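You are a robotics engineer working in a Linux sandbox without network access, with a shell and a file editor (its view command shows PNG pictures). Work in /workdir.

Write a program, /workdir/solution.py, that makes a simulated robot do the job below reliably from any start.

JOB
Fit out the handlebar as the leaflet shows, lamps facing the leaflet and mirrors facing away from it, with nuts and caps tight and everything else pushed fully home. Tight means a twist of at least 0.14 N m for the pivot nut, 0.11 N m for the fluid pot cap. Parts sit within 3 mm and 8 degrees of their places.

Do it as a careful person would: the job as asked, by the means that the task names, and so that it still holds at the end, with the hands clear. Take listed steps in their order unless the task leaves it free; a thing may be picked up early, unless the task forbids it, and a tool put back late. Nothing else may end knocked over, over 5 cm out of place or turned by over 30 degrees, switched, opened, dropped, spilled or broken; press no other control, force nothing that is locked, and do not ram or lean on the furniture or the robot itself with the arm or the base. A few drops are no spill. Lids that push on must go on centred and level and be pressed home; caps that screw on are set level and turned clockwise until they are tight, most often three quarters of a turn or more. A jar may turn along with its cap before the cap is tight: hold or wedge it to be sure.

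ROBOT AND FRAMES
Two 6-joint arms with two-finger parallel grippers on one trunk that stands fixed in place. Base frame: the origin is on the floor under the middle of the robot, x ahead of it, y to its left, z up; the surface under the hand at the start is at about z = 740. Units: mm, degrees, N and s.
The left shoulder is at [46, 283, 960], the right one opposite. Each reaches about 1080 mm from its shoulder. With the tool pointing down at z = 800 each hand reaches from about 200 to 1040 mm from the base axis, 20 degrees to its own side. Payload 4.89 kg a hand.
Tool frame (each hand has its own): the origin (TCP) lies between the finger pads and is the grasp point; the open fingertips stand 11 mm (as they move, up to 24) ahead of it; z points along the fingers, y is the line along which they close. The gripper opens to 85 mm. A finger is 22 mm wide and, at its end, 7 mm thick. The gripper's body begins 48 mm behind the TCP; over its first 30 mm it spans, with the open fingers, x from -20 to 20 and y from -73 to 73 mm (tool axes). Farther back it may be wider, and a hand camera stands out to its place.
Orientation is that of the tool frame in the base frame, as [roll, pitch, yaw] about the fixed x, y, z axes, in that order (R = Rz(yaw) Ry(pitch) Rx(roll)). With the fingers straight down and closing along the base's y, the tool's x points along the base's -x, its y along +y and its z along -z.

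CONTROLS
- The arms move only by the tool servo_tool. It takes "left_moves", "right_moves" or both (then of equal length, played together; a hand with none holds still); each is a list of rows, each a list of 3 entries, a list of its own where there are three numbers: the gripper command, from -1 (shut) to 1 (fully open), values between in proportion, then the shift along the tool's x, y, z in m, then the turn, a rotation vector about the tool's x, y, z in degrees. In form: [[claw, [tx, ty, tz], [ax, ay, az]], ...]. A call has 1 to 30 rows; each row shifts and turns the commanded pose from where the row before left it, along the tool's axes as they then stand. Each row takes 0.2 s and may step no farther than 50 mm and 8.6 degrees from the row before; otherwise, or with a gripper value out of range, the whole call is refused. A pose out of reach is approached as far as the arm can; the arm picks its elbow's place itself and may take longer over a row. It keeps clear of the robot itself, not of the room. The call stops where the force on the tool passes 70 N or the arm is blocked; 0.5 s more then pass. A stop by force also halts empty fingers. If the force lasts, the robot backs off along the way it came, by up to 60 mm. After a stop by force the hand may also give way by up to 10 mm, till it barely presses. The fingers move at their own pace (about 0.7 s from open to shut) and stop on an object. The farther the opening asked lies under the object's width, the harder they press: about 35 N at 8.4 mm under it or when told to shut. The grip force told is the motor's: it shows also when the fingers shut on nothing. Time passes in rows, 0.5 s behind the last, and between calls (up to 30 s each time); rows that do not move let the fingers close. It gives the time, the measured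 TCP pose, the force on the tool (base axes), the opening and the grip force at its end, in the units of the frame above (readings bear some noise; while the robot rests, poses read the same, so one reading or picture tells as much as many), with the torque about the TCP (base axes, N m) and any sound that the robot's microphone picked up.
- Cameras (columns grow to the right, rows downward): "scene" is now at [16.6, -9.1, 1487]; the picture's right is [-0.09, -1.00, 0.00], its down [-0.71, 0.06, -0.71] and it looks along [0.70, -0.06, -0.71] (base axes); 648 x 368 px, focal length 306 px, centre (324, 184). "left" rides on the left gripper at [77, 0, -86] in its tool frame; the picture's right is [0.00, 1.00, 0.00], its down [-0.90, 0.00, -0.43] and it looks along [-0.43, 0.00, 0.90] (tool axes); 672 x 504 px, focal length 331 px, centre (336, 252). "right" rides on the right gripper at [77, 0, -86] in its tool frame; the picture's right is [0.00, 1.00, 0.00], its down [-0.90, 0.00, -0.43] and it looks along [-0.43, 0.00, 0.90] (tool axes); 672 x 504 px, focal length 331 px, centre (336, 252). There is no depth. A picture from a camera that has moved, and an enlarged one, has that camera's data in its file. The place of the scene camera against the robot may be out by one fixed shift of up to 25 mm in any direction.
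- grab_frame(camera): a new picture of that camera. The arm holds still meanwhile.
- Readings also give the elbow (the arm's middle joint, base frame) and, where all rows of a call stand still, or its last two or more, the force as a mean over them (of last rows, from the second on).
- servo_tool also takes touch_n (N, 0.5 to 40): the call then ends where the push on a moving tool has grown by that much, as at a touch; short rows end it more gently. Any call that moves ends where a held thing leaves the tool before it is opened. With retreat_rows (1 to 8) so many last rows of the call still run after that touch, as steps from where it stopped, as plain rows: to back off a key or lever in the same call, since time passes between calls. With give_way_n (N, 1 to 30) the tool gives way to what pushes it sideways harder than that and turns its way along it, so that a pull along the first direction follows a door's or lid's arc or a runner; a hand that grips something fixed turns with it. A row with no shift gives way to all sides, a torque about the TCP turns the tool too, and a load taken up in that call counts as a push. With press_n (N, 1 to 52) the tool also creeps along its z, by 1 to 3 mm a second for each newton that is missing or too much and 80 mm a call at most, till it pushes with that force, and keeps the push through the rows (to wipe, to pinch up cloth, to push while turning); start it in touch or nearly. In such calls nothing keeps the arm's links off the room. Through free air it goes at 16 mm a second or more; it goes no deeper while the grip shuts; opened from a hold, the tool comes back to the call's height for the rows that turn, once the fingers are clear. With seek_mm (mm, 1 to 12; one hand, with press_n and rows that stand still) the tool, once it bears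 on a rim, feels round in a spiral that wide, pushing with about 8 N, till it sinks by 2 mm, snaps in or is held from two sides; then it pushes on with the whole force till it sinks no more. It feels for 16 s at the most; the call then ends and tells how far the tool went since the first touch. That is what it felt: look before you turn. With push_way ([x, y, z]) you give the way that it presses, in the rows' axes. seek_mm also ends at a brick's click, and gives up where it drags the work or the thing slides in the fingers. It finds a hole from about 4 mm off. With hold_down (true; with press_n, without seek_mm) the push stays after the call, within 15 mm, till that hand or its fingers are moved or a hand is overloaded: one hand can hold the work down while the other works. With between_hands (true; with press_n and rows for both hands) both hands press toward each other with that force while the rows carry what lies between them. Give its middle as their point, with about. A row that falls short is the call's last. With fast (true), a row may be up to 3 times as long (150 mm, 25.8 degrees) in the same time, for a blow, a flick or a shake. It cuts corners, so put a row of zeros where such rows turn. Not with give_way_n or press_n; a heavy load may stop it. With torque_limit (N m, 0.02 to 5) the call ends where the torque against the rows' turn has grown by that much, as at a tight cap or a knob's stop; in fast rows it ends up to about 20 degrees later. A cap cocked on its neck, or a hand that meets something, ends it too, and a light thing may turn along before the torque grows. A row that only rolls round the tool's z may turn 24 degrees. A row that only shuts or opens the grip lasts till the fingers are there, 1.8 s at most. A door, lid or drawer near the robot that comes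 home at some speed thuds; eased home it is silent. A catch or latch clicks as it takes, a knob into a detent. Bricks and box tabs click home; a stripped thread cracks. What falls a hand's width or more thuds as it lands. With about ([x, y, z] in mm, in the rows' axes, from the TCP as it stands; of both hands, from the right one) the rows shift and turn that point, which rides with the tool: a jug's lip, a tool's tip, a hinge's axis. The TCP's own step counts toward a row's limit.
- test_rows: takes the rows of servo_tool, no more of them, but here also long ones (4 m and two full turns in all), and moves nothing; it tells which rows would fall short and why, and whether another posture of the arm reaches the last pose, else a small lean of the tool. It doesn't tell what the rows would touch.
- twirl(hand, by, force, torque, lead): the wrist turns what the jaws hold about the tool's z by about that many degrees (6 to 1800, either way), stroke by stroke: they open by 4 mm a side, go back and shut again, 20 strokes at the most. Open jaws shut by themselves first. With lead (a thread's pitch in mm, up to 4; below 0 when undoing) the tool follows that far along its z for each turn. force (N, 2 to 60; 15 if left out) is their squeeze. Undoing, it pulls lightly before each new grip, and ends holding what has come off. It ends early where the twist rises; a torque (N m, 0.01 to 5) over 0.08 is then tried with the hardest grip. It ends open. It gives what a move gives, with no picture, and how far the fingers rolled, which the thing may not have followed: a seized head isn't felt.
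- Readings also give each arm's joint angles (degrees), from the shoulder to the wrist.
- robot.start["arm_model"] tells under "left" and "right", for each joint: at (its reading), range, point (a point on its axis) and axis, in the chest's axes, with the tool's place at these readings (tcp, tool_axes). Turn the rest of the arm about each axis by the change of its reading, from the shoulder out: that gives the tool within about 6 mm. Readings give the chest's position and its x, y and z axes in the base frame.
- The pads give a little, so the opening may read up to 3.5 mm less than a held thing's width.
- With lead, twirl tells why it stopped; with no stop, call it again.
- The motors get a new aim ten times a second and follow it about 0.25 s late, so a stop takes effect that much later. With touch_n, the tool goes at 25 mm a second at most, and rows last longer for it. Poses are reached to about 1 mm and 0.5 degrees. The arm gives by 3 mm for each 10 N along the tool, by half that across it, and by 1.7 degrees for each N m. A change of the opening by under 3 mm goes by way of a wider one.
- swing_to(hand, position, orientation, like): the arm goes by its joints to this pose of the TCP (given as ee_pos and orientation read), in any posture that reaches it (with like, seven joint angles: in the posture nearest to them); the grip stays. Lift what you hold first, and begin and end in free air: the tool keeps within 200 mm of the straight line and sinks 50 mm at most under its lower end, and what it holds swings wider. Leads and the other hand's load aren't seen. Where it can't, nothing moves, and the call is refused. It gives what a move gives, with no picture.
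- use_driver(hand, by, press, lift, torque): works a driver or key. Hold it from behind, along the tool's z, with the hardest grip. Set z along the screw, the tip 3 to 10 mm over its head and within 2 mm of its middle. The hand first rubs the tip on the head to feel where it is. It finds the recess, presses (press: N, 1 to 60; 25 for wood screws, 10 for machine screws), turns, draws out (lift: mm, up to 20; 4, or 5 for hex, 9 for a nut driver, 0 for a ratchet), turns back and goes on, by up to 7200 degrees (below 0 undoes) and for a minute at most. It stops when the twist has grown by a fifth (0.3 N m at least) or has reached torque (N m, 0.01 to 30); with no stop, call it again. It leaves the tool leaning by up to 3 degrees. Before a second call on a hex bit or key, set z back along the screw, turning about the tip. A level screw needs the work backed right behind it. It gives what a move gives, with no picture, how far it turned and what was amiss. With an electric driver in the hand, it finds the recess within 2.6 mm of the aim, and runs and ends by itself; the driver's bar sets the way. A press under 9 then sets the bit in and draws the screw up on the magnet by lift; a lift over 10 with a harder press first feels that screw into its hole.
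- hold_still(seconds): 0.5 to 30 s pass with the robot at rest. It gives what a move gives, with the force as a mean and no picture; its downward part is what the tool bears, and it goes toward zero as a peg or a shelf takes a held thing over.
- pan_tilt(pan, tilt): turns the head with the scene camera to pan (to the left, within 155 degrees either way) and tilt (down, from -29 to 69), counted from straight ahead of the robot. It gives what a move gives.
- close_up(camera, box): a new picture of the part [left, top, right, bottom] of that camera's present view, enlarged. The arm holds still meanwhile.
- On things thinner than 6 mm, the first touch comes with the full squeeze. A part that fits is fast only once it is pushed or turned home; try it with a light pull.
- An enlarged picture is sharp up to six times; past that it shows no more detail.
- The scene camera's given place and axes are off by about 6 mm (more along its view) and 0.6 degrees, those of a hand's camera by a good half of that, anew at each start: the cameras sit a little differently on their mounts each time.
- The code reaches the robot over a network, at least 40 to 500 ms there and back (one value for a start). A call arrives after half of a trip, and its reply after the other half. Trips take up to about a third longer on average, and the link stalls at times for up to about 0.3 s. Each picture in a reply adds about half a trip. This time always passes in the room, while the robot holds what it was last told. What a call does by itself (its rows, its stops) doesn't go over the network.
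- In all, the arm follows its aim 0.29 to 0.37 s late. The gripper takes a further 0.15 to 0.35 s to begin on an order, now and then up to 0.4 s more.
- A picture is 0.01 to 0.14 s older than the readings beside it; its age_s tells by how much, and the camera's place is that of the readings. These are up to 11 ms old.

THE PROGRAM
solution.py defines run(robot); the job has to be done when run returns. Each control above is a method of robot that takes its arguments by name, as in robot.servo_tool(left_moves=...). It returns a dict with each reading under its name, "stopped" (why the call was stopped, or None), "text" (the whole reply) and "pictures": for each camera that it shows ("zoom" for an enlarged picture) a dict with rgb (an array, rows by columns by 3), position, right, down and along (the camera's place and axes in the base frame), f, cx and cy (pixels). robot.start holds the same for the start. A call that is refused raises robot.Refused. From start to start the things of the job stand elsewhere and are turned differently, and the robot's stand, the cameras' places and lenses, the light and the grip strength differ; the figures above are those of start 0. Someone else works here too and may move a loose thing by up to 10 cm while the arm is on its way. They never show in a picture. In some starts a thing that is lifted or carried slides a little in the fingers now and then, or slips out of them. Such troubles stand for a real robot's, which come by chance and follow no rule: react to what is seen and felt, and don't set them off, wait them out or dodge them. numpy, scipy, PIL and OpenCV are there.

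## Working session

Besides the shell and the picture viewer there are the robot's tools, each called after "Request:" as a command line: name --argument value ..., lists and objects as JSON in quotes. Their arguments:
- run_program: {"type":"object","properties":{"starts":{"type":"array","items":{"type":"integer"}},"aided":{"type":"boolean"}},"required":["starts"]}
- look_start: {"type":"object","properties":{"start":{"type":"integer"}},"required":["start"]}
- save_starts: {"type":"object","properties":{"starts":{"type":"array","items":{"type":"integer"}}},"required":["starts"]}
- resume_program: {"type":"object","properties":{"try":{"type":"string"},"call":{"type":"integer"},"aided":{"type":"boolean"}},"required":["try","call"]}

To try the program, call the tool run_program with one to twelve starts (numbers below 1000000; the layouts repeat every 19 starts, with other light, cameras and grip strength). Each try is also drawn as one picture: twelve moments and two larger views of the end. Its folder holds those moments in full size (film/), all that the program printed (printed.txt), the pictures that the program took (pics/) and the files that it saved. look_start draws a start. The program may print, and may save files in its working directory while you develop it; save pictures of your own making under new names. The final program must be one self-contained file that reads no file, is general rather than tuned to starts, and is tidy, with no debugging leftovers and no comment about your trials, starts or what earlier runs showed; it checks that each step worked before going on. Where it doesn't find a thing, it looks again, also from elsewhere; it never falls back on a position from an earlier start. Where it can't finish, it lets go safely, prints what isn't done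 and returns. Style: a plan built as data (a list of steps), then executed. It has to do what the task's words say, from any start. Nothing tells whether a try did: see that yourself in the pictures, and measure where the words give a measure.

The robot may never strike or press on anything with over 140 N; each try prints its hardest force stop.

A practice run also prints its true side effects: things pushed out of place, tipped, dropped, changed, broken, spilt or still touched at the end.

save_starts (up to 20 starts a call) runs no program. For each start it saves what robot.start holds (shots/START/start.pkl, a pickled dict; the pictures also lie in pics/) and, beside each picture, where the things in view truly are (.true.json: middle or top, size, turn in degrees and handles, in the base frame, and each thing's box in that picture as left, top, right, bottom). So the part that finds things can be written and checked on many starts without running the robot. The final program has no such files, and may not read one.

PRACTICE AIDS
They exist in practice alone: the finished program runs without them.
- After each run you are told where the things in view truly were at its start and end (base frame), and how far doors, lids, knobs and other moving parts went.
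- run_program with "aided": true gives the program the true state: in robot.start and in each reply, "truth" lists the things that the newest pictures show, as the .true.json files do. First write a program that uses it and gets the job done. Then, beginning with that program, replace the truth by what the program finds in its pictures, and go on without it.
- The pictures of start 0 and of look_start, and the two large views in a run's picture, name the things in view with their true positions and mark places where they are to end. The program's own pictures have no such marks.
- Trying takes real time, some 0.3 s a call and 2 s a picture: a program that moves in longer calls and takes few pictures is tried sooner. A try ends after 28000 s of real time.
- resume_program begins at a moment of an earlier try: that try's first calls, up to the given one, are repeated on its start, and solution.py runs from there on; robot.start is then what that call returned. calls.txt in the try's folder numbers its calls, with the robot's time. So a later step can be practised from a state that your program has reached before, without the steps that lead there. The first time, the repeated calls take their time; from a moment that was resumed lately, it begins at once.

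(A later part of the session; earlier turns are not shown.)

```bash
cd /workdir && cat src/c_models.py src/d_parts.py; tail -n 60 src/h_fitter.py; cat src/i_plan.py
```

```text
# ---------------------------------------------------------------- the things of the job

def bar_solids():
    solids = [lathed(None, Y, (0, 0, 0), [(-300, 11), (300, 11)]),
              lathed(None, Z, (0, 0, 0), [(-94, 20), (-15, 20)]),
              block(None, (-45, 0), (-9, 9), (-45, -28)),
              block("black", (-18.6, 18.6), (-29.6, 29.6), (-18.4, 8), 2),
              block("blue", (-54.4, 54.4), (-59.4, 59.4), (-100, -92), 1),
              block("black", (-14, 14), (-22, 22), (8, 27.5)),
              block("black", (47.2, 68.8), (-83.7, 83.7), (-29, -22.7), 1),
              block("black", (15, 52), (-11.6, 11.6), (-29, -22), 1),
              block("black", (48.3, 67.7), (-14.7, 14.7), (-23, -2.4)),
              block(None, (-62.8, -41.2), (-10.8, 10.8), (-34, -8))]
    for side in (1, -1):
        solids += [block("black", (-15.7, 15.7), (side * 62.3, side * 149.2), (-15.3, 12), 2),
                   block("black", (-10.8, 10.8), (side * 118.3, side * 137.8), (10, 28.5)),
                   block("black", (15, 69.7), (side * 114.2, side * 145.7), (-13.2, -6.5), 1),
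                   block("black", (42.4, 69.8), (side * 140, side * 157.7), (-13.2, -6.5), 1),
                   block("black", (48.3, 67.7), (side * 63.2, side * 80.8), (-23, -2.4)),
                   lathed("pale", Z, (0, side * 80, 0), [(12, 15), (27.3, 15), (28.3, 14)]),
                   lathed("pale", Z, (0, side * 80, 0), [(26, 9.6), (34.6, 9.6)])]
    return solids


def pod_solids(colour, button_xs, button_top):
    return [lathed("black", Y, (0, 0, 0), [(-16, 7.7), (-15, 8.7), (15, 8.7), (16, 7.7)], flats=(13.3, 13.3)),
            block(colour, button_xs, (-9.8, 9.8), (21.5, button_top), 1.2),
            block(None, (-25.5, -20), (-9, 9), (-11, 12))]


def grip_solids(side):
    return [lathed("black", side * Y, (0, 0, 0), [(-54, 16.3), (57, 16.3), (58, 15.3)]),
            lathed("black", side * Y, (0, 0, 0), [(-58, 19), (-57, 20), (-54, 20), (-53, 19)])]


def weight_solids(side):
    return [lathed("red", side * Y, (0, 0, 0), [(2, 15.3), (3, 15.8), (18.2, 15.8), (20.5, 12.8), (22.3, 6.6)]),
            lathed("black", side * Y, (0, 0, 0), [(2, 7.8), (-9.5, 7.8), (-10.5, 6.8)])]


def lever_solids(side):
    """The origin lies under the eye; the shaft is given by points (x, y, half width) on its middle line."""
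    shaft = [(0, 0, 5.5), (-1.2, 16, 5.9), (-1.2, 30, 5.5), (3.2, 44, 5.5), (6.7, 58, 5.5), (6.3, 72, 5.5),
             (3.7, 105, 5.2), (6.8, 126, 5), (10.6, 148.2, 4.6)]

    def disc(x, y, radius):
        return lathed("steel", Z, (x, side * y, 0), [(0.2, radius), (11.8, radius)])

    def bead(x, y, radius):
        profile = [(6 + way * height, share * radius) for height, share in ((2.3, 1), (4.3, 0.9), (5.6, 0.65))
                   for way in (1, -1)]
        return lathed("steel", Z, (x, side * y, 0), profile).points

    links = [Solid(np.vstack([bead(*one), bead(*two)]), "steel") for one, two in zip(shaft, shaft[1:])]
    return [disc(0, 0, 10.4), disc(*shaft[-1][:2], 7.7)] + links


def nut_solids():
    return [lathed("yellow", Z, (0, 0, 0), [(5.2, 9), (6.2, 9.9), (19.3, 9.9), (20.3, 8.9)]),
            lathed("yellow", Z, (0, 0, 0), [(0, 6.8), (7, 6.8)])]


def cap_solids():
    return [lathed("black", Z, (0, 0, 0), [(0, 15), (1, 15.6), (12.7, 15.6), (13.7, 14.6)]),
            lathed("hollow", Z, (0, 0, 0), [(-0.2, 10.4), (0, 10.4)])]


def peg(half_x, half_y, top):
    """Parts that plug in have their origin at the end of the peg."""
    return block(None, (-half_x, half_x), (-half_y, half_y), (0, top))


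def key_solids():
    return [block("blue", (-3.8, 3.8), (-12, 12), (23.5, 47), 3), peg(2, 4.5, 24)]


def display_solids():
    return [block("black", (-24.4, 24.4), (-39.5, 39.5), (12.2, 31.9), 3.5),
            block("pale", (-11, 21.3), (-35.7, 35.7), (31, 32.2)), peg(5, 12, 13)]


def indicator_solids():
    return [block("black", (-10.3, 2.6), (-15.3, 15.3), (23.1, 47.5), 3),
            block("orange", (1.9, 12.7), (-14.3, 14.3), (24.8, 45.2), 3),
            block("orange", (-6.3, 9.2), (-12.2, 12.2), (44, 48.1), 1), peg(6, 4, 24)]


def headlamp_solids():
    return [lathed("black", X, (0, 0, 50), [(-18.1, 19.5), (-16.6, 21.5), (15, 24.6)]),
            lathed(None, X, (0, 0, 50), [(16.5, 25.5), (21.2, 25.5)]), peg(5, 9, 27)]


def mirror_solids():
    stalk = [lathed(None, Z, foot, [(0, 3.6), (1, 3.6)]).points for foot in ((0, 0, 40), (4, 0, 122))]
    head = [(-2.4, 22.3), (-1.4, 24.3), (9.7, 24.3), (12.7, 20.3)]
    return [block("black", (-9, 9), (-8.7, 8.7), (14.2, 42), 2), Solid(np.vstack(stalk), "black"),
            lathed("black", X, (0, 0, 149), head, flats=(23.4, 6.4)), peg(6, 4, 15)]


DOWN = np.diag([-1.0, 1.0, -1.0])  # the tool with its fingers down and its camera toward the robot
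TABLE = -100.0  # the height of the table top in the bar's frame
BAR = bar_solids()
LEAFLET = [Solid([(x, y, z) for x, z in ((135, -80), (235, 170), (400, 170), (400, -80)) for y in (-270, 270)])]
HOVER = 15  # the gap between a part and its first touch when it is lined up


def outward(side):
    """The tool with its fingers down, closing across the bar, and its camera toward that side."""
    return turn(Z, -90 * side) @ DOWN


@dataclass(eq=False)
class Grasp:
    tool: Pose  # in the part's frame
    width: float
    cost: float  # how far it is from the handiest grasp of its part
    handle: bool = False  # it serves only to move the part or to pass it to the other hand
    lean: float = 0  # of the open fingers to one side; as they shut, the part rolls into line with them

    @cached_property
    def entry(self):
        """The tool's pose before the fingers shut."""
        tips = Pose((0, 0, finger_reach(self.width) - 5))
        return self.tool @ tips @ Pose(R=turn(X, self.lean)) @ tips.inverse()


def pinches(point, width, bite, tool, cost=0, handle=False):
    """All grasps that close on a point along the given tool's y.

    The fingertips go a bite beyond the point. Except on a thin handle, they may also go less far,
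    or take it with a corner only.
    """
    grasps, holds = [], [(0, bite, 0)] + ([] if handle else [(0, bite - 4, 32), (9.5, 1, 80), (-9.5, 1, 80)])
    for pitch, flip, (aside, depth, extra) in itertools.product(range(-165, 181, 15), (0, 180), holds):
        R = tool @ turn(Y, pitch) @ turn(Z, flip)
        grasps.append(Grasp(Pose(point + R @ (aside, 0, depth - finger_reach(width)), R), width,
                            cost + abs(pitch) + flip / 6 + extra, handle))
    return grasps


@dataclass
class Thread:
    pitch: float
    angle: float  # from being set on until tight
    torque: float
    lift: float  # how high over its home the part stands when it is set on


@dataclass(eq=False)
class Part:
    name: str
    side: int  # 1 if the left hand fits it, -1 if the right one does
    solids: list
    grasps: list
    home: Pose
    way: np.ndarray  # the direction in which it goes on
    run: float  # from its first touch to its home
    height: float  # of its origin over the table as it is laid out
    on_stand: bool = True
    snaps: bool = True
    axis: np.ndarray = None  # about which it looks the same after every step
    step: int = 15
    thread: Thread = None
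    pose: Pose = None  # where it was last seen
    lost: bool = False  # it has to be searched for
    fitted: bool = False

    @cached_property
    def points(self):
        points = np.vstack([solid.points for solid in self.solids])
        return points[ConvexHull(points).vertices]

    @cached_property
    def skin(self):
        return np.vstack([solid.skin(10) for solid in self.solids])

    @cached_property
    def middle(self):
        return np.average([solid.points.mean(axis=0) for solid in self.solids], axis=0,
                          weights=[solid.volume for solid in self.solids])

    @cached_property
    def spins(self):
        """The turns that leave the part looking the same."""
        if self.axis is None:
            return [Pose()]
        return [Pose(R=turn(self.axis, angle)) for angle in range(0, 360, self.step)]

    def depth(self, downs):
        """How high the middle is when the part stands on the table with these directions down."""
        return ((self.points - self.middle) @ np.transpose(downs)).max(axis=0)

    def standing(self, down):
        R = Rotation.align_vectors([-Z], [down])[0].as_matrix()
        return Pose(Z * (TABLE + self.depth(down)) - R @ self.middle, R)

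    @cached_property
    def rests(self):
        """The ways in which the part can lie on the table: those from which any small tilt lifts its middle."""
        downs = []
        for down in sorted(ConvexHull(self.points).equations[:, :3], key=self.depth):
            tilted = unit(down + np.vstack([0.15 * BALL, 0.35 * BALL]))
            if (self.depth(tilted) > self.depth(down) - 0.1).all() and all(
                    spin.place(down) @ other < 0.9 for other in downs for spin in self.spins):
                downs.append(down)
        return [self.standing(down) for down in downs]

    def short(self, pose):
        """How far the part is from its home, along its way."""
        return (self.home.p - pose.p) @ self.way

    def started(self, pose):
        """Whether the part is on its way home, between its hovering place and its seat."""
        short = self.short(pose)
        return -5 < short < self.run + HOVER + 5 and (self.home - short * self.way).apart(pose)[0] < 15

    def seen_near(self, view, pose):
        """Where a view shows the part, which is at this pose on the bar or has not come quite so far."""
        poses = [refine([view], self.solids, pose - back * self.way, [4 * self.way, X, Y, Z], 2 * np.eye(3),
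                        (4, 3, 2), (0.5, 0.5)) for back in (0, 4, 8)]
        return poses[np.argmax([match([view], self.solids, each) - 0.03 * n for n, each in enumerate(poses)])]

    def fan(self, pose, limit):
        """The pose in all headings up to the limit, in steps fine enough for a search."""
        if len(self.spins) > 2 and abs(pose.R[2] @ self.axis) > 0.95:
            return [pose]
        step = min(np.degrees(5.5 / np.linalg.norm((self.points - self.middle) @ pose.R[:2].T, axis=1).max()), 15)
        return [Pose(R=turn(Z, step * n)) @ pose for n in range(-round(limit / step), round(limit / step) + 1)]

    def laid_out(self):
        return self.fan(Pose(Z * (TABLE + self.height) - self.middle * (1, 1, 0)), 15 if self.on_stand else 45)

    def propped(self, rest):
        """A long part may also lie with either end on one of the stands."""
        ends = rest.place(self.points)[:, :2]
        way = np.append(unit(max(ends, key=np.linalg.norm)), 0)
        length = np.ptp(ends @ way[:2])
        downs = [unit(way * rise / length - Z) for rise in (22, -22) if length > 140]
        return [self.standing(down @ rest.R) for down in downs]

    def all_fans(self):
        """Every way in which the part may lie, with its middle over the origin, in groups of like poses."""
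        return [self.laid_out()] + [self.fan(Pose(R=turn(Z, heading)) @ pose, 45) for rest in self.rests
                                    for pose in [rest] + self.propped(rest) for heading in range(0, 360, 90)]


def catalogue():
    """The first pinches of each part are the usual ones; the others serve when it has fallen over."""
    parts = [
        Part("key", 1, key_solids(), pinches((0, 0, 37), 8, 9, outward(1)) + pinches((0, 0, 36), 24, 6, DOWN, 40),
             Pose((-52, 0, -26)), -Z, 18, 6, axis=Z, step=180),
        Part("display", -1, display_solids(),
             pinches((0, 0, 24), 50, 5, outward(-1)) + pinches((0, 0, 22), 79, 6, DOWN, 40),
             Pose((0, 0, 15.5)), -Z, 12, 6),
        Part("headlamp", 1, headlamp_solids(),
             pinches((1.5, 0, 50), 39, 6, outward(1)) + pinches((10, 0, 50), 50, 6, DOWN, 40),
             Pose((58, 0, -16)), -Z, 14, 6),
    ]
    pods = {1: pod_solids("yellow", (-11.9, 3.6), 26.7), -1: pod_solids("red", (-11, 7.8), 30.1)}
    for word, side in (("left", 1), ("right", -1)):
        tool, out = outward(side), side * Y
        shaft = [grasp for x, y in ((5.7, 80), (4.5, 110)) for roll, width in ((0, 11), (90, 12))
                 for grasp in pinches((x, side * y, 6), width, 3.5, turn(Y, roll) @ tool, handle=True)]
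        stalk = [grasp for x, z in ((3, 102), (1.8, 78)) for grasp in pinches((x, 0, z), 7.2, 3.5, DOWN, handle=True)]
        parts += [
            Part(f"{word} switch pod", side, pods[side],
                 pinches((-2, 0, 0), 47.5, 12, tool) + pinches((0, 0, 0), 32, 12, DOWN, 40),
                 Pose(166 * out), -out, 150, 22, on_stand=False),
            Part(f"{word} grip", side, grip_solids(side),
                 [grasp for y in (0, -32, 36) for grasp in pinches(y * out, 32, 11, tool, abs(y))],
                 Pose(240 * out), -out, 118, 24, snaps=False, axis=Y),
            Part(f"{word} weight", side, weight_solids(side), pinches(14 * out, 32, 5, tool),
                 Pose(298 * out), -out, 13, 24, axis=Y),
            Part(f"{word} lever", side, lever_solids(side), pinches((0, 0, 7), 20.8, 5, tool) + shaft,
                 Pose((56, side * 128, -6)), -Z, 21, 9, snaps=False),
            Part(f"{word} nut", side, nut_solids(), pinches((0, 0, 14), 20, 7, tool),
                 Pose((56, side * 128, 6)), -Z, 9, 0, on_stand=False, snaps=False, axis=Z,
                 thread=Thread(1.0, 2170, 0.22, 6)),
            Part(f"{word} cap", side, cap_solids(), pinches((0, 0, 9), 31.1, 6, tool),
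                 Pose((0, side * 80, 28)), -Z, 7, 0, on_stand=False, snaps=False, axis=Z,
                 thread=Thread(1.25, 1060, 0.18, 3.7)),
            Part(f"{word} indicator", side, indicator_solids(),
                 pinches((1, 0, 36), 24, 8, tool) + pinches((-2, 0, 36), 30.6, 6, DOWN, 40),
                 Pose((58, side * 72, -14)), -Z, 12, 6),
            Part(f"{word} mirror", side, mirror_solids(),
                 pinches((-0.4, 0, 28.6), 18, 6, turn(Y, -40) @ DOWN) + pinches((0, 0, 28.6), 18, 6, tool, 40)
                 + stalk, Pose((0, side * 128, 15)), -Z, 14, 6),
        ]
    return {part.name: part for part in parts}
            if not part.snaps or "snap" in hand.sounds.split("pop")[-1]:
                return
        raise Trouble("it has not snapped in")

    def screw_on(self):
        hand, part, thread = self.hand, self.part, self.part.thread
        lever = self.bench.lever_under(part)
        part.pose, self.hold = self.held, None
        square = Pose(part.pose.p) @ self.grasp.tool
        if max(hand.pose.apart(square)) > 2.5:
            hand.jaws(self.grasp.width + SPARE)
            hand.feel(square)
        if hand.twirl(thread.angle - LAST_TURN, thread):
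            jammed = part.short(hand.pose @ self.grasp.tool.inverse()) > 2.5
            hand.twirl(-thread.angle if jammed else -LAST_TURN, thread)
            if jammed:
                raise Trouble("it has jammed on its thread")
        if lever:
            self.straighten(lever)
        if not hand.twirl(900, thread):
            raise Trouble("it does not come tight")

    def straighten(self, lever):
        """A turning nut drags its lever round, so set the lever's end right before the nut bites."""
        hand = self.hand
        nut = Pose(hand.pose.p, outward(hand.side))
        end = lever.solids[1].points.mean(axis=0)
        tool = lever.home @ Pose(R=turn(Z, 0.7)) @ Pose(end + Z * (finger_reach(14) - 12), outward(hand.side))
        hand.jaws(self.grasp.width + SPARE)
        hand.move((hand.aim + 60 * Z, 15), tool + 70 * Z)
        hand.jaws(45)
        hand.move(tool, step=15)
        for opening in (25, 14, 45):
            hand.jaws(opening)
        hand.move((tool + 70 * Z, 25), nut + 60 * Z)
        hand.jaws(self.grasp.width + SPARE)
        hand.move(nut + 20 * Z, step=20)
        hand.feel(nut)

    def check_home(self, felt_fast):
        """See that the part has stayed where the hand left it, and that a nut has its lever in line."""
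        bench, hand, part = self.bench, self.hand, self.part
        view = bench.look(hand, part)
        seen = part.seen_near(view, part.home)
        if match([view], part.solids, seen) < STILL_THERE:
            if not felt_fast:
                raise Trouble("it is not to be seen at its home")
        elif part.short(seen) > 2:
            part.pose = seen
            raise Trouble("it is not fully home")
        lever = bench.lever_under(part)
        if lever and abs(self.out_of_line(lever)) > 2.5:
            raise Trouble("its lever is out of line")

    def out_of_line(self, lever):
        """How far a fitted lever's middle has swung from its place."""
        tool = lever.home @ Pose((0, 40 * lever.side, 110), outward(lever.side))
        pose = refine([self.bench.look(self.hand, lever, tool)], lever.solids, lever.home, [X / 4, Y / 4], [Z],
                      (10, 6, 4, 3, 2))
        return pose.place(lever.middle)[0] - lever.home.place(lever.middle)[0]

# ---------------------------------------------------------------- the plan

def fit(bench, *names):
    """Fit parts whose order is free. One that fails gets another try after the rest, which may have been in its way."""
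    for name in names + names[:-1]:
        if not bench.parts[name].fitted:
            Fitting(bench, name).run()
    if not all(bench.parts[name].fitted for name in names):
        raise Trouble("a part would not go on")


PLAN = [
    (Bench.survey, 1),
    (Bench.survey, -1),
    (fit, "right switch pod", "left switch pod"),
    (fit, "left grip", "right grip"),
    (fit, "right weight", "left weight"),
    (fit, "left lever", "right lever"),
    (fit, "right nut", "left nut"),
    (fit, "key", "left cap", "right cap"),
    (fit, "display", "right indicator", "left indicator", "headlamp"),
    (fit, "left mirror", "right mirror"),
]


def run(robot):
    bench = Bench(robot)
    try:
        for action, *subjects in PLAN:
            action(bench, *subjects)
    except (Trouble, robot.Refused) as trouble:
        print(f"Stopped: {trouble}")
    for side in bench.hands:
        with suppress(Trouble, robot.Refused):
            bench.park(side)
    left_over = [part.name for part in bench.parts.values() if not part.fitted]
    print("Not done: " + ", ".join(left_over) if left_over else "The handlebar is fitted out.")
```

```bash
cd /workdir && cat src/b_vision.py; cat dev.py; cat show.sh; cat mkresume.py
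```

```text
# ---------------------------------------------------------------- solid models

# Each colour is a mix of red, green and blue in which it outshines what lies around it,
# and the level that the mix passes on a surface of that colour (white paper being 1, 1, 1).
COLOURS = {
    "black": ((-1 / 3, -1 / 3, -1 / 3), -0.55),
    "hollow": ((-1 / 3, -1 / 3, -1 / 3), -0.2),
    "pale": ((1 / 3, 1 / 3, 1 / 3), 0.45),
    "steel": ((-4, 0, 4), 0.03),
    "red": ((1, -1, 0), 0.15),
    "yellow": ((0, 1, -1), 0.12),
    "orange": ((1, 0, -1), 0.25),
    "blue": ((-1, 0, 1), 0.08),
}
LEVELS = np.array([level for _, level in COLOURS.values()])
PALE, STEEL = (list(COLOURS).index(colour) for colour in ("pale", "steel"))
BALL = unit([d for d in itertools.product((-1, 0, 1), repeat=3) if any(d)])


class Solid:
    """A convex body. One without a colour only hides what lies behind it."""

    def __init__(self, points, colour=None):
        hull = ConvexHull(points)
        self.points, self.colour = hull.points[hull.vertices], colour
        self.planes = np.unique(hull.equations.round(4), axis=0)
        self.faces, self.volume = hull.points[hull.simplices], hull.volume

    def skin(self, pitch):
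        """Points all over the surface, about this far apart."""
        points = []
        for face in self.faces:
            n = int(np.ptp(face, axis=0).max() / pitch * 1.5) + 1
            points.append(np.array([(i, j, n - i - j) for i in range(n + 1) for j in range(n + 1 - i)]) @ face / n)
        points = np.vstack(points)
        return np.vstack([self.points, points[np.unique((points // pitch), axis=0, return_index=True)[1]]])

    def hides(self, eye, points):
        """Which of the points this body hides from the eye (all in the body's frame)."""
        height = self.planes[:, :3] @ eye + self.planes[:, 3] + 0.3
        rate = (points - eye) @ self.planes[:, :3].T
        crossing = -height / np.where(abs(rate) < 1e-9, 1e-9, rate)
        enter = np.where(rate < 0, crossing, 0).max(axis=1)
        leave = np.where(rate >= 0, crossing, 1).min(axis=1)
        return enter < np.minimum(leave, 1)


def block(colour, xs, ys, zs, fillet=0.0):
    corners = np.array(list(itertools.product(*[(min(s) + fillet, max(s) - fillet) for s in (xs, ys, zs)])))
    return Solid((corners[:, None] + fillet * BALL).reshape(-1, 3), colour)


def lathed(colour, axis, centre, profile, flats=(0, 0)):
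    """A body of revolution from (height, radius) pairs; flats stretch it to a rounded rectangle."""
    angles = np.radians(np.arange(7.5, 360, 15))
    ring = np.c_[np.cos(angles), np.sin(angles)]
    across = np.delete(np.eye(3), np.argmax(abs(axis)), axis=0)
    rings = [(radius * ring + np.sign(ring) * flats) @ across + height * axis for height, radius in profile]
    return Solid(np.vstack(rings) + centre, colour)


def finger_solids(gap):
    """The pads, the links and the palm at this opening, in the tool frame."""
    tip, inner = finger_reach(gap), gap / 2 - 0.5

    def mirrored(corners, sides):
        return Solid([(front * x, side * y, z) for x, y, z in corners for front in (1, -1) for side in sides])

    pad = [(11.5, inner, tip + 0.5), (11.5, inner + 7.5, tip + 0.5), (11.5, inner, tip - 38),
           (11.5, inner + 8, tip - 38), (8, inner + 14, tip - 38), (8, inner + 12, tip - 19)]
    joint = [(14, inner, tip - 39), (14, inner + 12, tip - 39), (8, inner + 30, tip - 40), (8, inner + 33, tip - 50),
             (20, inner, tip - 54), (20, inner + 12, tip - 52)]
    link = [(20, inner, tip - 54), (20, inner + 12, tip - 52), (8, inner + 33, tip - 50),
            (20, 8, -90), (20, 22, -95), (8, 43 + 0.35 * gap, -90)]
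    knuckle = [(8, inner + 33, tip - 42), (8, inner + 25, tip - 48), (11, 35, -95)]
    knuckle += [(11, 62 + 0.12 * gap, z - 0.28 * gap) for z in (-58, -72)]
    palm = [(15, 16, -48), (20, 40, -62), (38, 40, -80), (38, 40, -150)]
    return [mirrored(palm, (1, -1))] + [mirrored(shape, (side,)) for shape in (pad, joint, link, knuckle)
                                        for side in (1, -1)]


def finger_reach(gap):
    """How far the fingertips stand ahead of the TCP at this opening."""
    return np.sqrt(57.15 ** 2 - (gap / 2 - 5) ** 2) - 32.8


# ---------------------------------------------------------------- pictures

HAND_CAMERA = Pose((77, 0, -86), turn(Y, -25.47) @ turn(Z, 90))


@dataclass
class Outline:
    """Points on the visible outline of a model."""
    points: np.ndarray
    normals: np.ndarray
    colours: np.ndarray


class View:
    """A picture of a hand's camera. Screens are (pose, solids) pairs of things that may be in the way."""

    def __init__(self, picture, tool, mount, gap):
        self.tool, self.mount, self.fingers, self.screens = tool, mount, finger_solids(gap), []
        self.f, self.centre = picture["f"], np.array([picture["cx"], picture["cy"]])
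        rgb = cv2.GaussianBlur(picture["rgb"].astype(np.float32), (0, 0), 0.8)
        self.height, self.width = rgb.shape[:2]
        unclipped = rgb[rgb.max(axis=2) < 253]
        light = unclipped.mean(axis=1)
        white = np.median(unclipped[light >= np.percentile(light, 75)], axis=0)
        balanced = np.where(rgb < 250, rgb / white, (rgb / white).max(axis=2, keepdims=True))
        self.mixes = np.array([balanced @ np.float32(mix) for mix, _ in COLOURS.values()])

    @property
    def camera(self):
        return self.tool @ self.mount

    def project(self, points):
        camera = self.camera
        local = (points - camera.p) @ camera.R
        return local[..., :2] / np.maximum(local[..., 2:], 1) * self.f + self.centre

    def covers(self, pixels, margin=4):
        return ((pixels > margin) & (pixels < (self.width - margin, self.height - margin))).all(axis=-1)

    def sample(self, colours, pixels):
        """The mix of each row's colour at that row's pixels."""
        values = np.zeros(pixels.shape[:2], np.float32)
        for colour in np.unique(colours):
            rows = colours == colour
            values[rows] = cv2.remap(self.mixes[colour], (pixels[rows] - 0.5).astype(np.float32), None,
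                                     cv2.INTER_LINEAR, borderMode=cv2.BORDER_REPLICATE)
        return values

    def hidden(self, points):
        hidden, camera = np.zeros(len(points), bool), self.camera
        for pose, solids in [(self.tool, self.fingers)] + self.screens:
            back = pose.inverse()
            eye, local = back.place(camera.p), back.place(points)
            for solid in solids:
                hidden |= solid.hides(eye, local)
        return hidden

    def outline(self, solids, pose, spacing=3.0, screened=True):
        """The model's outline as this camera would see it, a point every few pixels."""
        pieces = []
        for solid in (s for s in solids if s.colour):
            corners = pose.place(solid.points)
            pixels = self.project(corners)
            ring = cv2.convexHull(pixels.astype(np.float32), returnPoints=False)[:, 0]
            ring = np.append(ring, ring[0])
            sides = np.diff(pixels[ring], axis=0)
            run = np.append(0, np.cumsum(np.linalg.norm(sides, axis=1)))
            marks = np.linspace(0, run[-1], int(np.clip(run[-1] / spacing, 4, 300)), endpoint=False)
            side = np.searchsorted(run, marks, side="right") - 1
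            points = np.transpose([np.interp(marks, run, corners[ring, k]) for k in range(3)])
            pieces.append((points, unit(sides[side] @ [[0, -1], [1, 0]]),
                           np.full(len(marks), list(COLOURS).index(solid.colour))))
        points, normals, colours = (np.concatenate(column) for column in zip(*pieces))
        beside = points + 0.5 * normals @ self.camera.R[:, :2].T
        back = pose.inverse()
        eye, near, keep = back.place(self.camera.p), back.place(beside), np.ones(len(points), bool)
        for solid in solids:
            alike = np.array(list(COLOURS))[colours[keep]] == solid.colour
            keep[keep] = ~solid.hides(eye, np.where(alike[:, None], 2 * near[keep] - eye, near[keep]))
        if screened:
            keep &= self.covers(self.project(points))
        if screened and keep.any():
            keep[keep] = ~self.hidden(beside[keep])
        return Outline(points[keep], normals[keep], colours[keep])

    def edges(self, outline, reach):
        """For each outline point: how far out along its normal the picture has an edge, and how clear it is."""
        steps = np.arange(-reach - 1.5, reach + 1.6, 0.5)
        pixels = self.project(outline.points)[:, None] + steps[:, None] * outline.normals[:, None]
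        values = self.sample(outline.colours, pixels)
        drop, steps = values[:, :-4] - values[:, 4:], steps[2:-2]
        shiny = outline.colours == STEEL  # it may be lighter or darker than what lies beside it
        light = self.sample(np.full(shiny.sum(), PALE), pixels[shiny])
        drop[shiny] += abs(light[:, :-4] - light[:, 4:])
        before, middle, after = drop[:, :-2], drop[:, 1:-1], drop[:, 2:]
        peaks = np.where((middle >= before) & (middle > after), np.maximum(middle, 0), 0)
        best = np.argmax(np.minimum(peaks, 0.2) * np.exp(-(steps[1:-1] / reach) ** 2), axis=1)
        pick = np.arange(len(best)), best
        bend = np.minimum(before[pick] - 2 * middle[pick] + after[pick], -1e-6)
        offset = steps[1:-1][best] + np.clip(0.25 * (before[pick] - after[pick]) / bend, -0.25, 0.25)
        return offset, np.clip((peaks[pick] - 0.02) / 0.06, 0, 1)

    @lru_cache(maxsize=3)
    def edge_map(self, colour):
        """Per direction of the outward normal, how well each pixel lies near an edge of this colour (0 to 255)."""
        mix, level = self.mixes[colour], LEVELS[colour]
        slope = -np.dstack([cv2.Sobel(mix, -1, 1, 0), cv2.Sobel(mix, -1, 0, 1)]) / 4
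        size = np.linalg.norm(slope, axis=2) + 1e-6
        clear = np.clip((size - 0.02) / 0.08, 0, 1) * (cv2.dilate(mix, np.ones((5, 5))) > level)
        maps = []
        for angle in np.arange(16) * np.pi / 8:
            along = np.maximum(slope @ np.float32([np.cos(angle), np.sin(angle)]) / size, 0)
            maps.append(cv2.blur(np.uint8(255 * clear * along ** 6), (3, 3)))
        return np.array(maps)

    def lookup(self, image, points):
        """What an image of the picture's size holds where these points appear."""
        pixels = self.project(points).astype(int)
        return image[..., pixels[..., 1].clip(0, self.height - 1), pixels[..., 0].clip(0, self.width - 1)]

    def tinted(self, solids):
        """The pixels that have one of the model's colours."""
        colours = [list(COLOURS).index(colour) for colour in {solid.colour for solid in solids} if colour]
        return np.any([cv2.dilate(self.mixes[c], np.ones((7, 7))) > LEVELS[c] + 0.03 for c in colours], axis=0)

    def unexplained(self):
        """The pixels that show neither the fingers nor a thing that is known already."""
        image = np.ones((self.height, self.width), np.uint8)
        for pose, solids in [(self.tool, self.fingers)] + self.screens:
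            for solid in (s for s in solids if s.colour != "blue"):
                pixels = self.project(pose.place(solid.points)).clip(-5000, 5000).astype(np.int32)
                cv2.fillConvexPoly(image, cv2.convexHull(pixels), 0)
        return cv2.erode(image, np.ones((7, 7))) > 0

    def likeness(self, solids, pose, shifts):
        """A rough score for the model's outline at each of many shifts from the pose."""
        outline = self.outline(solids, pose, spacing=5, screened=False)
        pixels = self.project(outline.points[:, None] + shifts).astype(int)
        columns, rows = pixels[..., 0].clip(0, self.width - 1), pixels[..., 1].clip(0, self.height - 1)
        ways = np.round(np.arctan2(outline.normals[:, 1], outline.normals[:, 0]) * 8 / np.pi).astype(int) % 16
        scores = np.zeros(len(shifts))
        for colour in np.unique(outline.colours):
            own = outline.colours == colour
            scores += self.edge_map(colour)[ways[own, None], rows[own], columns[own]].sum(axis=0)
        return scores / 255 / max(len(ways), 1)

    def borne(self, outline):
        """How well the picture bears out each point of an outline, from 0 to 1."""
        offset, clear = self.edges(outline, 3)
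        inside = self.project(outline.points)[:, None] - np.array([[1.5], [3.0]]) * outline.normals[:, None]
        tinted = self.sample(outline.colours, inside).max(axis=1) > LEVELS[outline.colours]
        return clear * tinted * np.exp(-(offset / 2) ** 4)

    def witness(self, solids, pose):
        """The share of the model's outline that is in sight, and how well the picture bears it out.

        Each of the model's colours has to agree, and a glimpse of the model does not count in full.
        """
        outline = self.outline(solids, pose)
        if len(outline.points) < 8:
            return 0.0, 0.0
        borne = self.borne(outline)
        worst = ((np.bincount(outline.colours, borne) + 5 * borne.mean()) / (np.bincount(outline.colours) + 5)).min()
        seen = len(borne) / len(self.outline(solids, pose, screened=False).points)
        return seen, min(1, seen / 0.4) * (2 * borne.mean() + worst) / 3


def match(views, solids, pose):
    """How well the views show the model at this pose, from 0 to 1. Near and open views count most."""
    seen, scores = np.transpose([view.witness(solids, pose) for view in views])
    distances = np.array([view.camera.apart(pose)[0] for view in views])
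    return np.average(scores, weights=(seen + 1e-3) ** 2 / distances ** 4)


def evidence(views, solids, pose):
    """How much of what the views show the model explains at this pose, less what it claims in vain."""
    total = 0
    for view in views:
        own = refine([view], solids, pose, view.camera.R.T[:2], [], (3, 2), (1, 1))
        total += (view.borne(view.outline(solids, own)) - 0.5).sum()
    return total


def refine(views, solids, pose, shifts, turns, reaches=(6, 4, 3, 2, 2), trust=(5.0, 5.0)):
    """Move a model along and about the given axes until its outline lies on the edges in the views.

    trust tells by how many mm and degrees the given pose may be off.
    """
    freedom = np.array([np.r_[axis, 0, 0, 0] for axis in shifts] + [np.r_[0, 0, 0, axis] for axis in turns])
    stiffness = np.diag([trust[0] ** -2] * len(shifts) + [trust[1] ** -2] * len(turns))
    moved = np.zeros(len(freedom))
    for reach in reaches:
        slopes, offsets, weights = [], [], []
        for view in views:
            outline = view.outline(solids, pose)
            offset, clear = view.edges(outline, reach)
            pixels, arms = view.project(outline.points), outline.points - pose.p
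            nudged = [view.project(outline.points + f[:3] + np.cross(np.radians(f[3:]), arms)) for f in freedom]
            slopes.append(np.transpose([((n - pixels) * outline.normals).sum(axis=1) for n in nudged]))
            offsets.append(offset)
            weights.append(clear)
        slopes, offsets, weights = np.concatenate(slopes), np.concatenate(offsets), np.concatenate(weights)
        step = np.zeros(len(freedom))
        for scale in (1, 0.5, 0.25, 0.25):
            robust = 0.3 * weights / (1 + ((offsets - slopes @ step) / (scale * reach)) ** 2)
            step = np.linalg.solve(slopes.T * robust @ slopes + stiffness,
                                   slopes.T @ (robust * offsets) - stiffness @ moved)
        moved += step
        change = step @ freedom
        pose = Pose(pose.p + change[:3], turn(change[3:], 1) @ pose.R)
    return pose


def sweep(view, solids, poses, area, keep=4, pitch=2.5, tile=80):
    """Slide a model over an area, in each of the poses, and return the likeliest places."""
    grid = np.array([(x, y, 0) for x in np.arange(*area[:, 0], pitch) for y in np.arange(*area[:, 1], pitch)])
    grid = grid[view.covers(view.project(grid + poses[0].p), -40)]
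    centres = np.array([solid.points.mean(axis=0) for solid in solids if solid.colour])
    tinted = view.tinted(solids)
    masks = np.array([tinted, tinted & view.unexplained()])
    hits = []
    for pose in poses:
        shifts = grid[view.lookup(tinted, grid + pose.place(centres[0]))]
        shifts = shifts[view.covers(view.project(shifts + pose.place(centres.mean(axis=0))), 8)]
        shares = view.lookup(masks, shifts[:, None] + pose.place(centres)).mean(axis=2)
        shifts = shifts[(shares[0] > 0.65) & (shares[1] > 0.3)]
        tiles = (shifts // tile) @ (100, 1, 0)
        for number in np.unique(tiles):
            near = shifts[tiles == number]
            scores = view.likeness(solids, pose + near.mean(axis=0), near - near.mean(axis=0))
            hits.append((scores.max(), pose + near[scores.argmax()]))
    best = []
    for _, pose in sorted(hits, key=lambda hit: -hit[0]):
        if len(best) < keep and all(pose.apart(other)[0] > 8 or pose.apart(other)[1] > 25 for other in best):
            best.append(pose)
    return best


def calibrate(views, solids, pose):
    """Find how a hand's camera really sits, together with the pose of a model that it saw from several sides."""
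    spread = np.array([4, 4, 4, 0.4, 0.4, 0.4, 20, 20, 20, 5])

    def unpack(x):
        return HAND_CAMERA @ Pose(x[:3], turn(x[3:6], 1)), Pose(pose.p + x[6:9], turn(Z, x[9]) @ pose.R)

    def misses(x, marks):
        seat, model = unpack(x)
        result = [0.5 * x / spread]
        for view, (points, normals, edges, clear) in zip(views, marks):
            view.mount = seat
            result.append(clear * ((view.project(model.place(points)) - edges) * normals).sum(axis=1))
        return np.concatenate(result)

    x = np.zeros(10)
    for reach in (8, 3, 2):
        (seat, model), marks = unpack(x), []
        for view in views:
            view.mount = seat
            own = refine([view], solids, model, [X, Y, Z], [Z], (14, 10, 6, 3)) if reach > 3 else model
            outline = view.outline(solids, own)
            offset, clear = view.edges(outline, min(reach, 3))
            marks.append((own.inverse().place(outline.points), outline.normals,
                          view.project(outline.points) + offset[:, None] * outline.normals, clear))
        x = least_squares(misses, x, args=(marks,), loss="cauchy", f_scale=reach / 4, x_scale=spread).x
    misses(x, marks)
    return unpack(x)



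# ================================================================ development hooks
import pickle, sys, time
DEV = dict(n=0, t=0, part=None, fit=None, t0=time.time())
TRUE = {'pod': 'switch pod', 'grip': 'ribbed grip', 'weight': 'weight', 'lever': 'lever', 'nut': 'nut', 'cap': 'cap', 'key': 'key',
        'display': 'display', 'indicator': 'indicator', 'headlamp': 'headl', 'mirror': 'mirror'}
def _f(P): return '%s %s' % (P.p.round(1).tolist(), np.degrees(Rotation.from_matrix(P.R).as_rotvec()).round(1).tolist()) if P else None
def say(*a): print('%4d' % DEV['t'], *a)
_read = Hand.read
def read(self, reply):
    DEV['t'] = reply['time']; _read(self, reply)
    if reply.get('heard'): say('   heard', reply['heard'])
    if 'fingers rolled' in reply: say('      rolled', reply['fingers rolled'])
    if self.stopped and 'changed by as much' not in self.stopped and 'sank and bears' not in self.stopped: say('   STOP', self.stopped, _f(self.pose), self.gap)
Hand.read = read
def look(self, zoom=False):
    g = self.robot.close_up(camera=self.name, box=ZOOM_BOX) if zoom else self.robot.grab_frame(camera=self.name); pic = g['pictures']['zoom' if zoom else self.name]
    fr = sys._getframe(1); fr = fr.f_back if fr.f_code.co_name == 'look' else fr
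    tag = 'zoom' if zoom else fr.f_code.co_name; F = DEV['fit']; DEV['n'] += 1
    pp = lambda P: (P.p, P.R) if P else None
    truth = []
    if F:
        est = F.held if F.hold else F.part.pose
        mid = self.frame.place(est.place((F.part.points.max(0) + F.part.points.min(0)) / 2)) if est else np.zeros(3)
        truth = [t for t in g.get('truth', []) if TRUE[F.part.name.split()[-1]] in t['name']]
        for t in sorted(truth, key=lambda t: np.linalg.norm(t['centre'] - mid))[:1 if est and tag not in ('check_home', 'out_of_line') else 0]:
            say('   #%d %s true' % (DEV['n'], tag), t['centre'], t['yaw'], t['tilt'], 'minus est', (t['centre'] - mid).round(1).tolist() if est else '')
    pickle.dump(dict(hand=self.name, tag=tag, part=F.part.name if F else None, t=DEV['t'], tool=pp(self.pose), mount=pp(self.mount), frame=pp(self.frame), gap=self.gap,
                     hold=pp(F.hold) if F else None, spot=DEV.get('spot'), before=DEV.get('before'), truth=g.get('truth'), poses={n: pp(p.pose) for n, p in DEV['bench'].parts.items()},
                     jpg=cv2.imencode('.jpg', pic['rgb'][:, :, ::-1], [cv2.IMWRITE_JPEG_QUALITY, 97, cv2.IMWRITE_JPEG_SAMPLING_FACTOR, cv2.IMWRITE_JPEG_SAMPLING_FACTOR_444])[1],
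                     pic={k: pic[k] for k in ('f', 'cx', 'cy')}), open('log_%03d.pkl' % DEV['n'], 'wb'))
    return View(pic, self.pose, self.mount, self.gap)
Hand.look = look
def wrap(cls, name, before=None, after=None):
    f = getattr(cls, name)
    def g(*a, **k):
        if before: before(*a, **k)
        r = f(*a, **k)
        if after: after(r, *a, **k)
        return r
    setattr(cls, name, g)
def _state(tag):
    def f(r, h, *a, **k):
        F = DEV['fit']
        if F and F.hold and F.part.home.apart(h.pose @ F.hold)[0] < F.part.run + 15:
            say('  ', tag if 'seek_mm' not in k else 'seek', ((h.pose @ F.hold).p - F.part.home.p).round(1).tolist(), 'F', h.force.round().astype(int).tolist(), 'gap', h.gap, 'S' if h.stopped else '')
    return f
wrap(Hand, 'feel', after=_state('feel')); wrap(Hand, 'press', after=_state('press'))
wrap(Hand, 'unload', after=_state('unload'))
wrap(Hand, 'twirl', after=lambda r, h, *a: say('   twirl', a[0], r, _f(h.pose), h.gap))
wrap(Hand, 'move', before=lambda h, *a, **k: DEV.update(goal=(a[-1][0] if isinstance(a[-1], tuple) else a[-1])),
     after=lambda r, h, *a, **k: h.pose.apart(DEV['goal'])[0] > 3 and say('   missed by', (h.pose.p - DEV['goal'].p).round(1).tolist(), h.force.round().tolist()))
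wrap(Fitting, 'measure_hold', before=lambda F: DEV.update(h0=F.hold), after=lambda r, F: F.hold is not DEV['h0'] and say('   SLID', _f(F.hold @ DEV['h0'].inverse())))
_seen_near = Part.seen_near
def seen_near(self, view, pose):
    r = _seen_near(self, view, pose); say('   home? match %.2f short %.1f' % (match([view], self.solids, r), self.short(r))); return r
Part.seen_near = seen_near
wrap(Bench, '__init__', after=lambda r, b, *a: DEV.update(bench=b))
wrap(Bench, 'survey', after=lambda r, b, s: say('survey', _f(b.hands[s].frame), 'mount', _f(HAND_CAMERA.inverse() @ b.hands[s].mount), 'lost', [p.name for p in b.parts.values() if p.lost], 'real %d' % (time.time() - DEV['t0'])))
wrap(Bench, 'search', before=lambda b, p: say('   SEARCH', p.name))
wrap(Bench, 'inspect', before=lambda b, h, p, s, bf: DEV.update(spot=s, before=(bf.p, bf.R), c0=time.process_time()),
     after=lambda r, b, h, p, s, bf: say('   inspected #%d' % DEV['n'], s.round().tolist(), '->', _f(r), 'down', (-r.R[2]).round(2).tolist() if r else '', 'cpu %d' % (time.process_time() - DEV['c0'])))
wrap(Bench, 'sight', after=lambda r, b, p, *a: say('   sighted', r[0].name, _f(p.pose), 'grasp cost', r[1].cost, 'lean', r[1].lean, 'w', r[1].width, 'tilt %d twist %d' % (tilt((p.pose @ r[1].tool).R), twist((p.pose @ r[1].tool).R))))
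wrap(Fitting, 'hand_over', before=lambda F: say('   HAND OVER'), after=lambda r, F: say('   handed, gap', F.hand.gap))
wrap(Fitting, 'note_looks', after=lambda r, F: say('   looks %.2f' % r, _f(F.looks)))
wrap(Fitting, 'run', before=lambda F: (DEV.update(fit=F), say(F.part.name.upper(), 'real %d' % (time.time() - DEV['t0']))))
wrap(Fitting, 'set_down', before=lambda F, p=None: say('   SET DOWN', _f(p)), after=lambda r, F, p=None: say('   laid', _f(F.part.pose), 'down', (-F.part.pose.R[2]).round(2).tolist()))
wrap(Fitting, 'pick_up', after=lambda r, F: say('   picked gap', F.hand.gap))
wrap(Fitting, 'out_of_line', after=lambda r, F, l: say('   lever out of line by %.1f' % r))
#!/bin/bash
# show.sh run 'PART NAME' [max lines]
awk -v p="$2" '$0 ~ "^ *[0-9]+ [A-Z ]+ real [0-9]+$" {on = index($0, " " p " real") > 0} on' runs/$1/printed.txt | grep -v "missed by\|^ *$" | cut -c1-${4:-150} | head -${3:-40}
"""usage: mkresume.py rundir 'part name' [last part] -> ex.py ; prints the call to resume at"""
from lib import *
import sys,re
d,name=sys.argv[1:3];last=sys.argv[3] if len(sys.argv)>3 else None
L=loadrun(d);first=[e for e in L if e['part']][0];i=[k for k,e in enumerate(L) if e['part']==name][0]
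pp=lambda P:(P.p.round(3).tolist(),P.R.round(6).tolist()) if P else None
hands={}
for h in ('left','right'):
    e=[e for e in L if e['hand']==h and e['n']<=max(L[i]['n'],15)][-1];hands[h]=(pp(e['frame']),pp(e['mount']))
t=[int(l.split()[0]) for l in open(d+'/printed.txt') if re.match(r' *\d+ '+name.upper()+' real',l)][0]
calls=[(int(l.split()[0]),float(l.split()[1]),l.split()[3]) for l in open(d+'/calls.txt') if l[0].isdigit()]
c=[c for c in calls if c[1]<t+1][-1];print('resume at',c)
open('ex.py','w').write(f'''
def restore(robot):
    b=Bench(robot);mk=lambda p:Pose(p[0],Rotation.from_matrix(p[1]).as_matrix()) if p else None
    for h in b.hands.values():
        h.frame,h.mount=map(mk,{hands!r}[h.name]);h.read(robot.start);h.aim=h.pose;h.opening=h.gap
    for n,p in { {n:pp(p) for n,p in first['poses'].items()} !r}.items():
        b.parts[n].pose=mk(p)
        if p: b.note_place(b.parts[n])
    for n,p in { {n:pp(p) for n,p in L[i]['poses'].items()} !r}.items():
        q=b.parts[n];q.pose=mk(p);q.lost=not p;q.fitted=bool(p) and q.pose.apart(q.home)[0]<.1
    return b
def run(robot):
    b=restore(robot);names=[s for _,s in PLAN]
    for action,subject in PLAN[names.index({name!r}):names.index({last!r})+1 if {last!r} else None]: action(b,subject)
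''')
```

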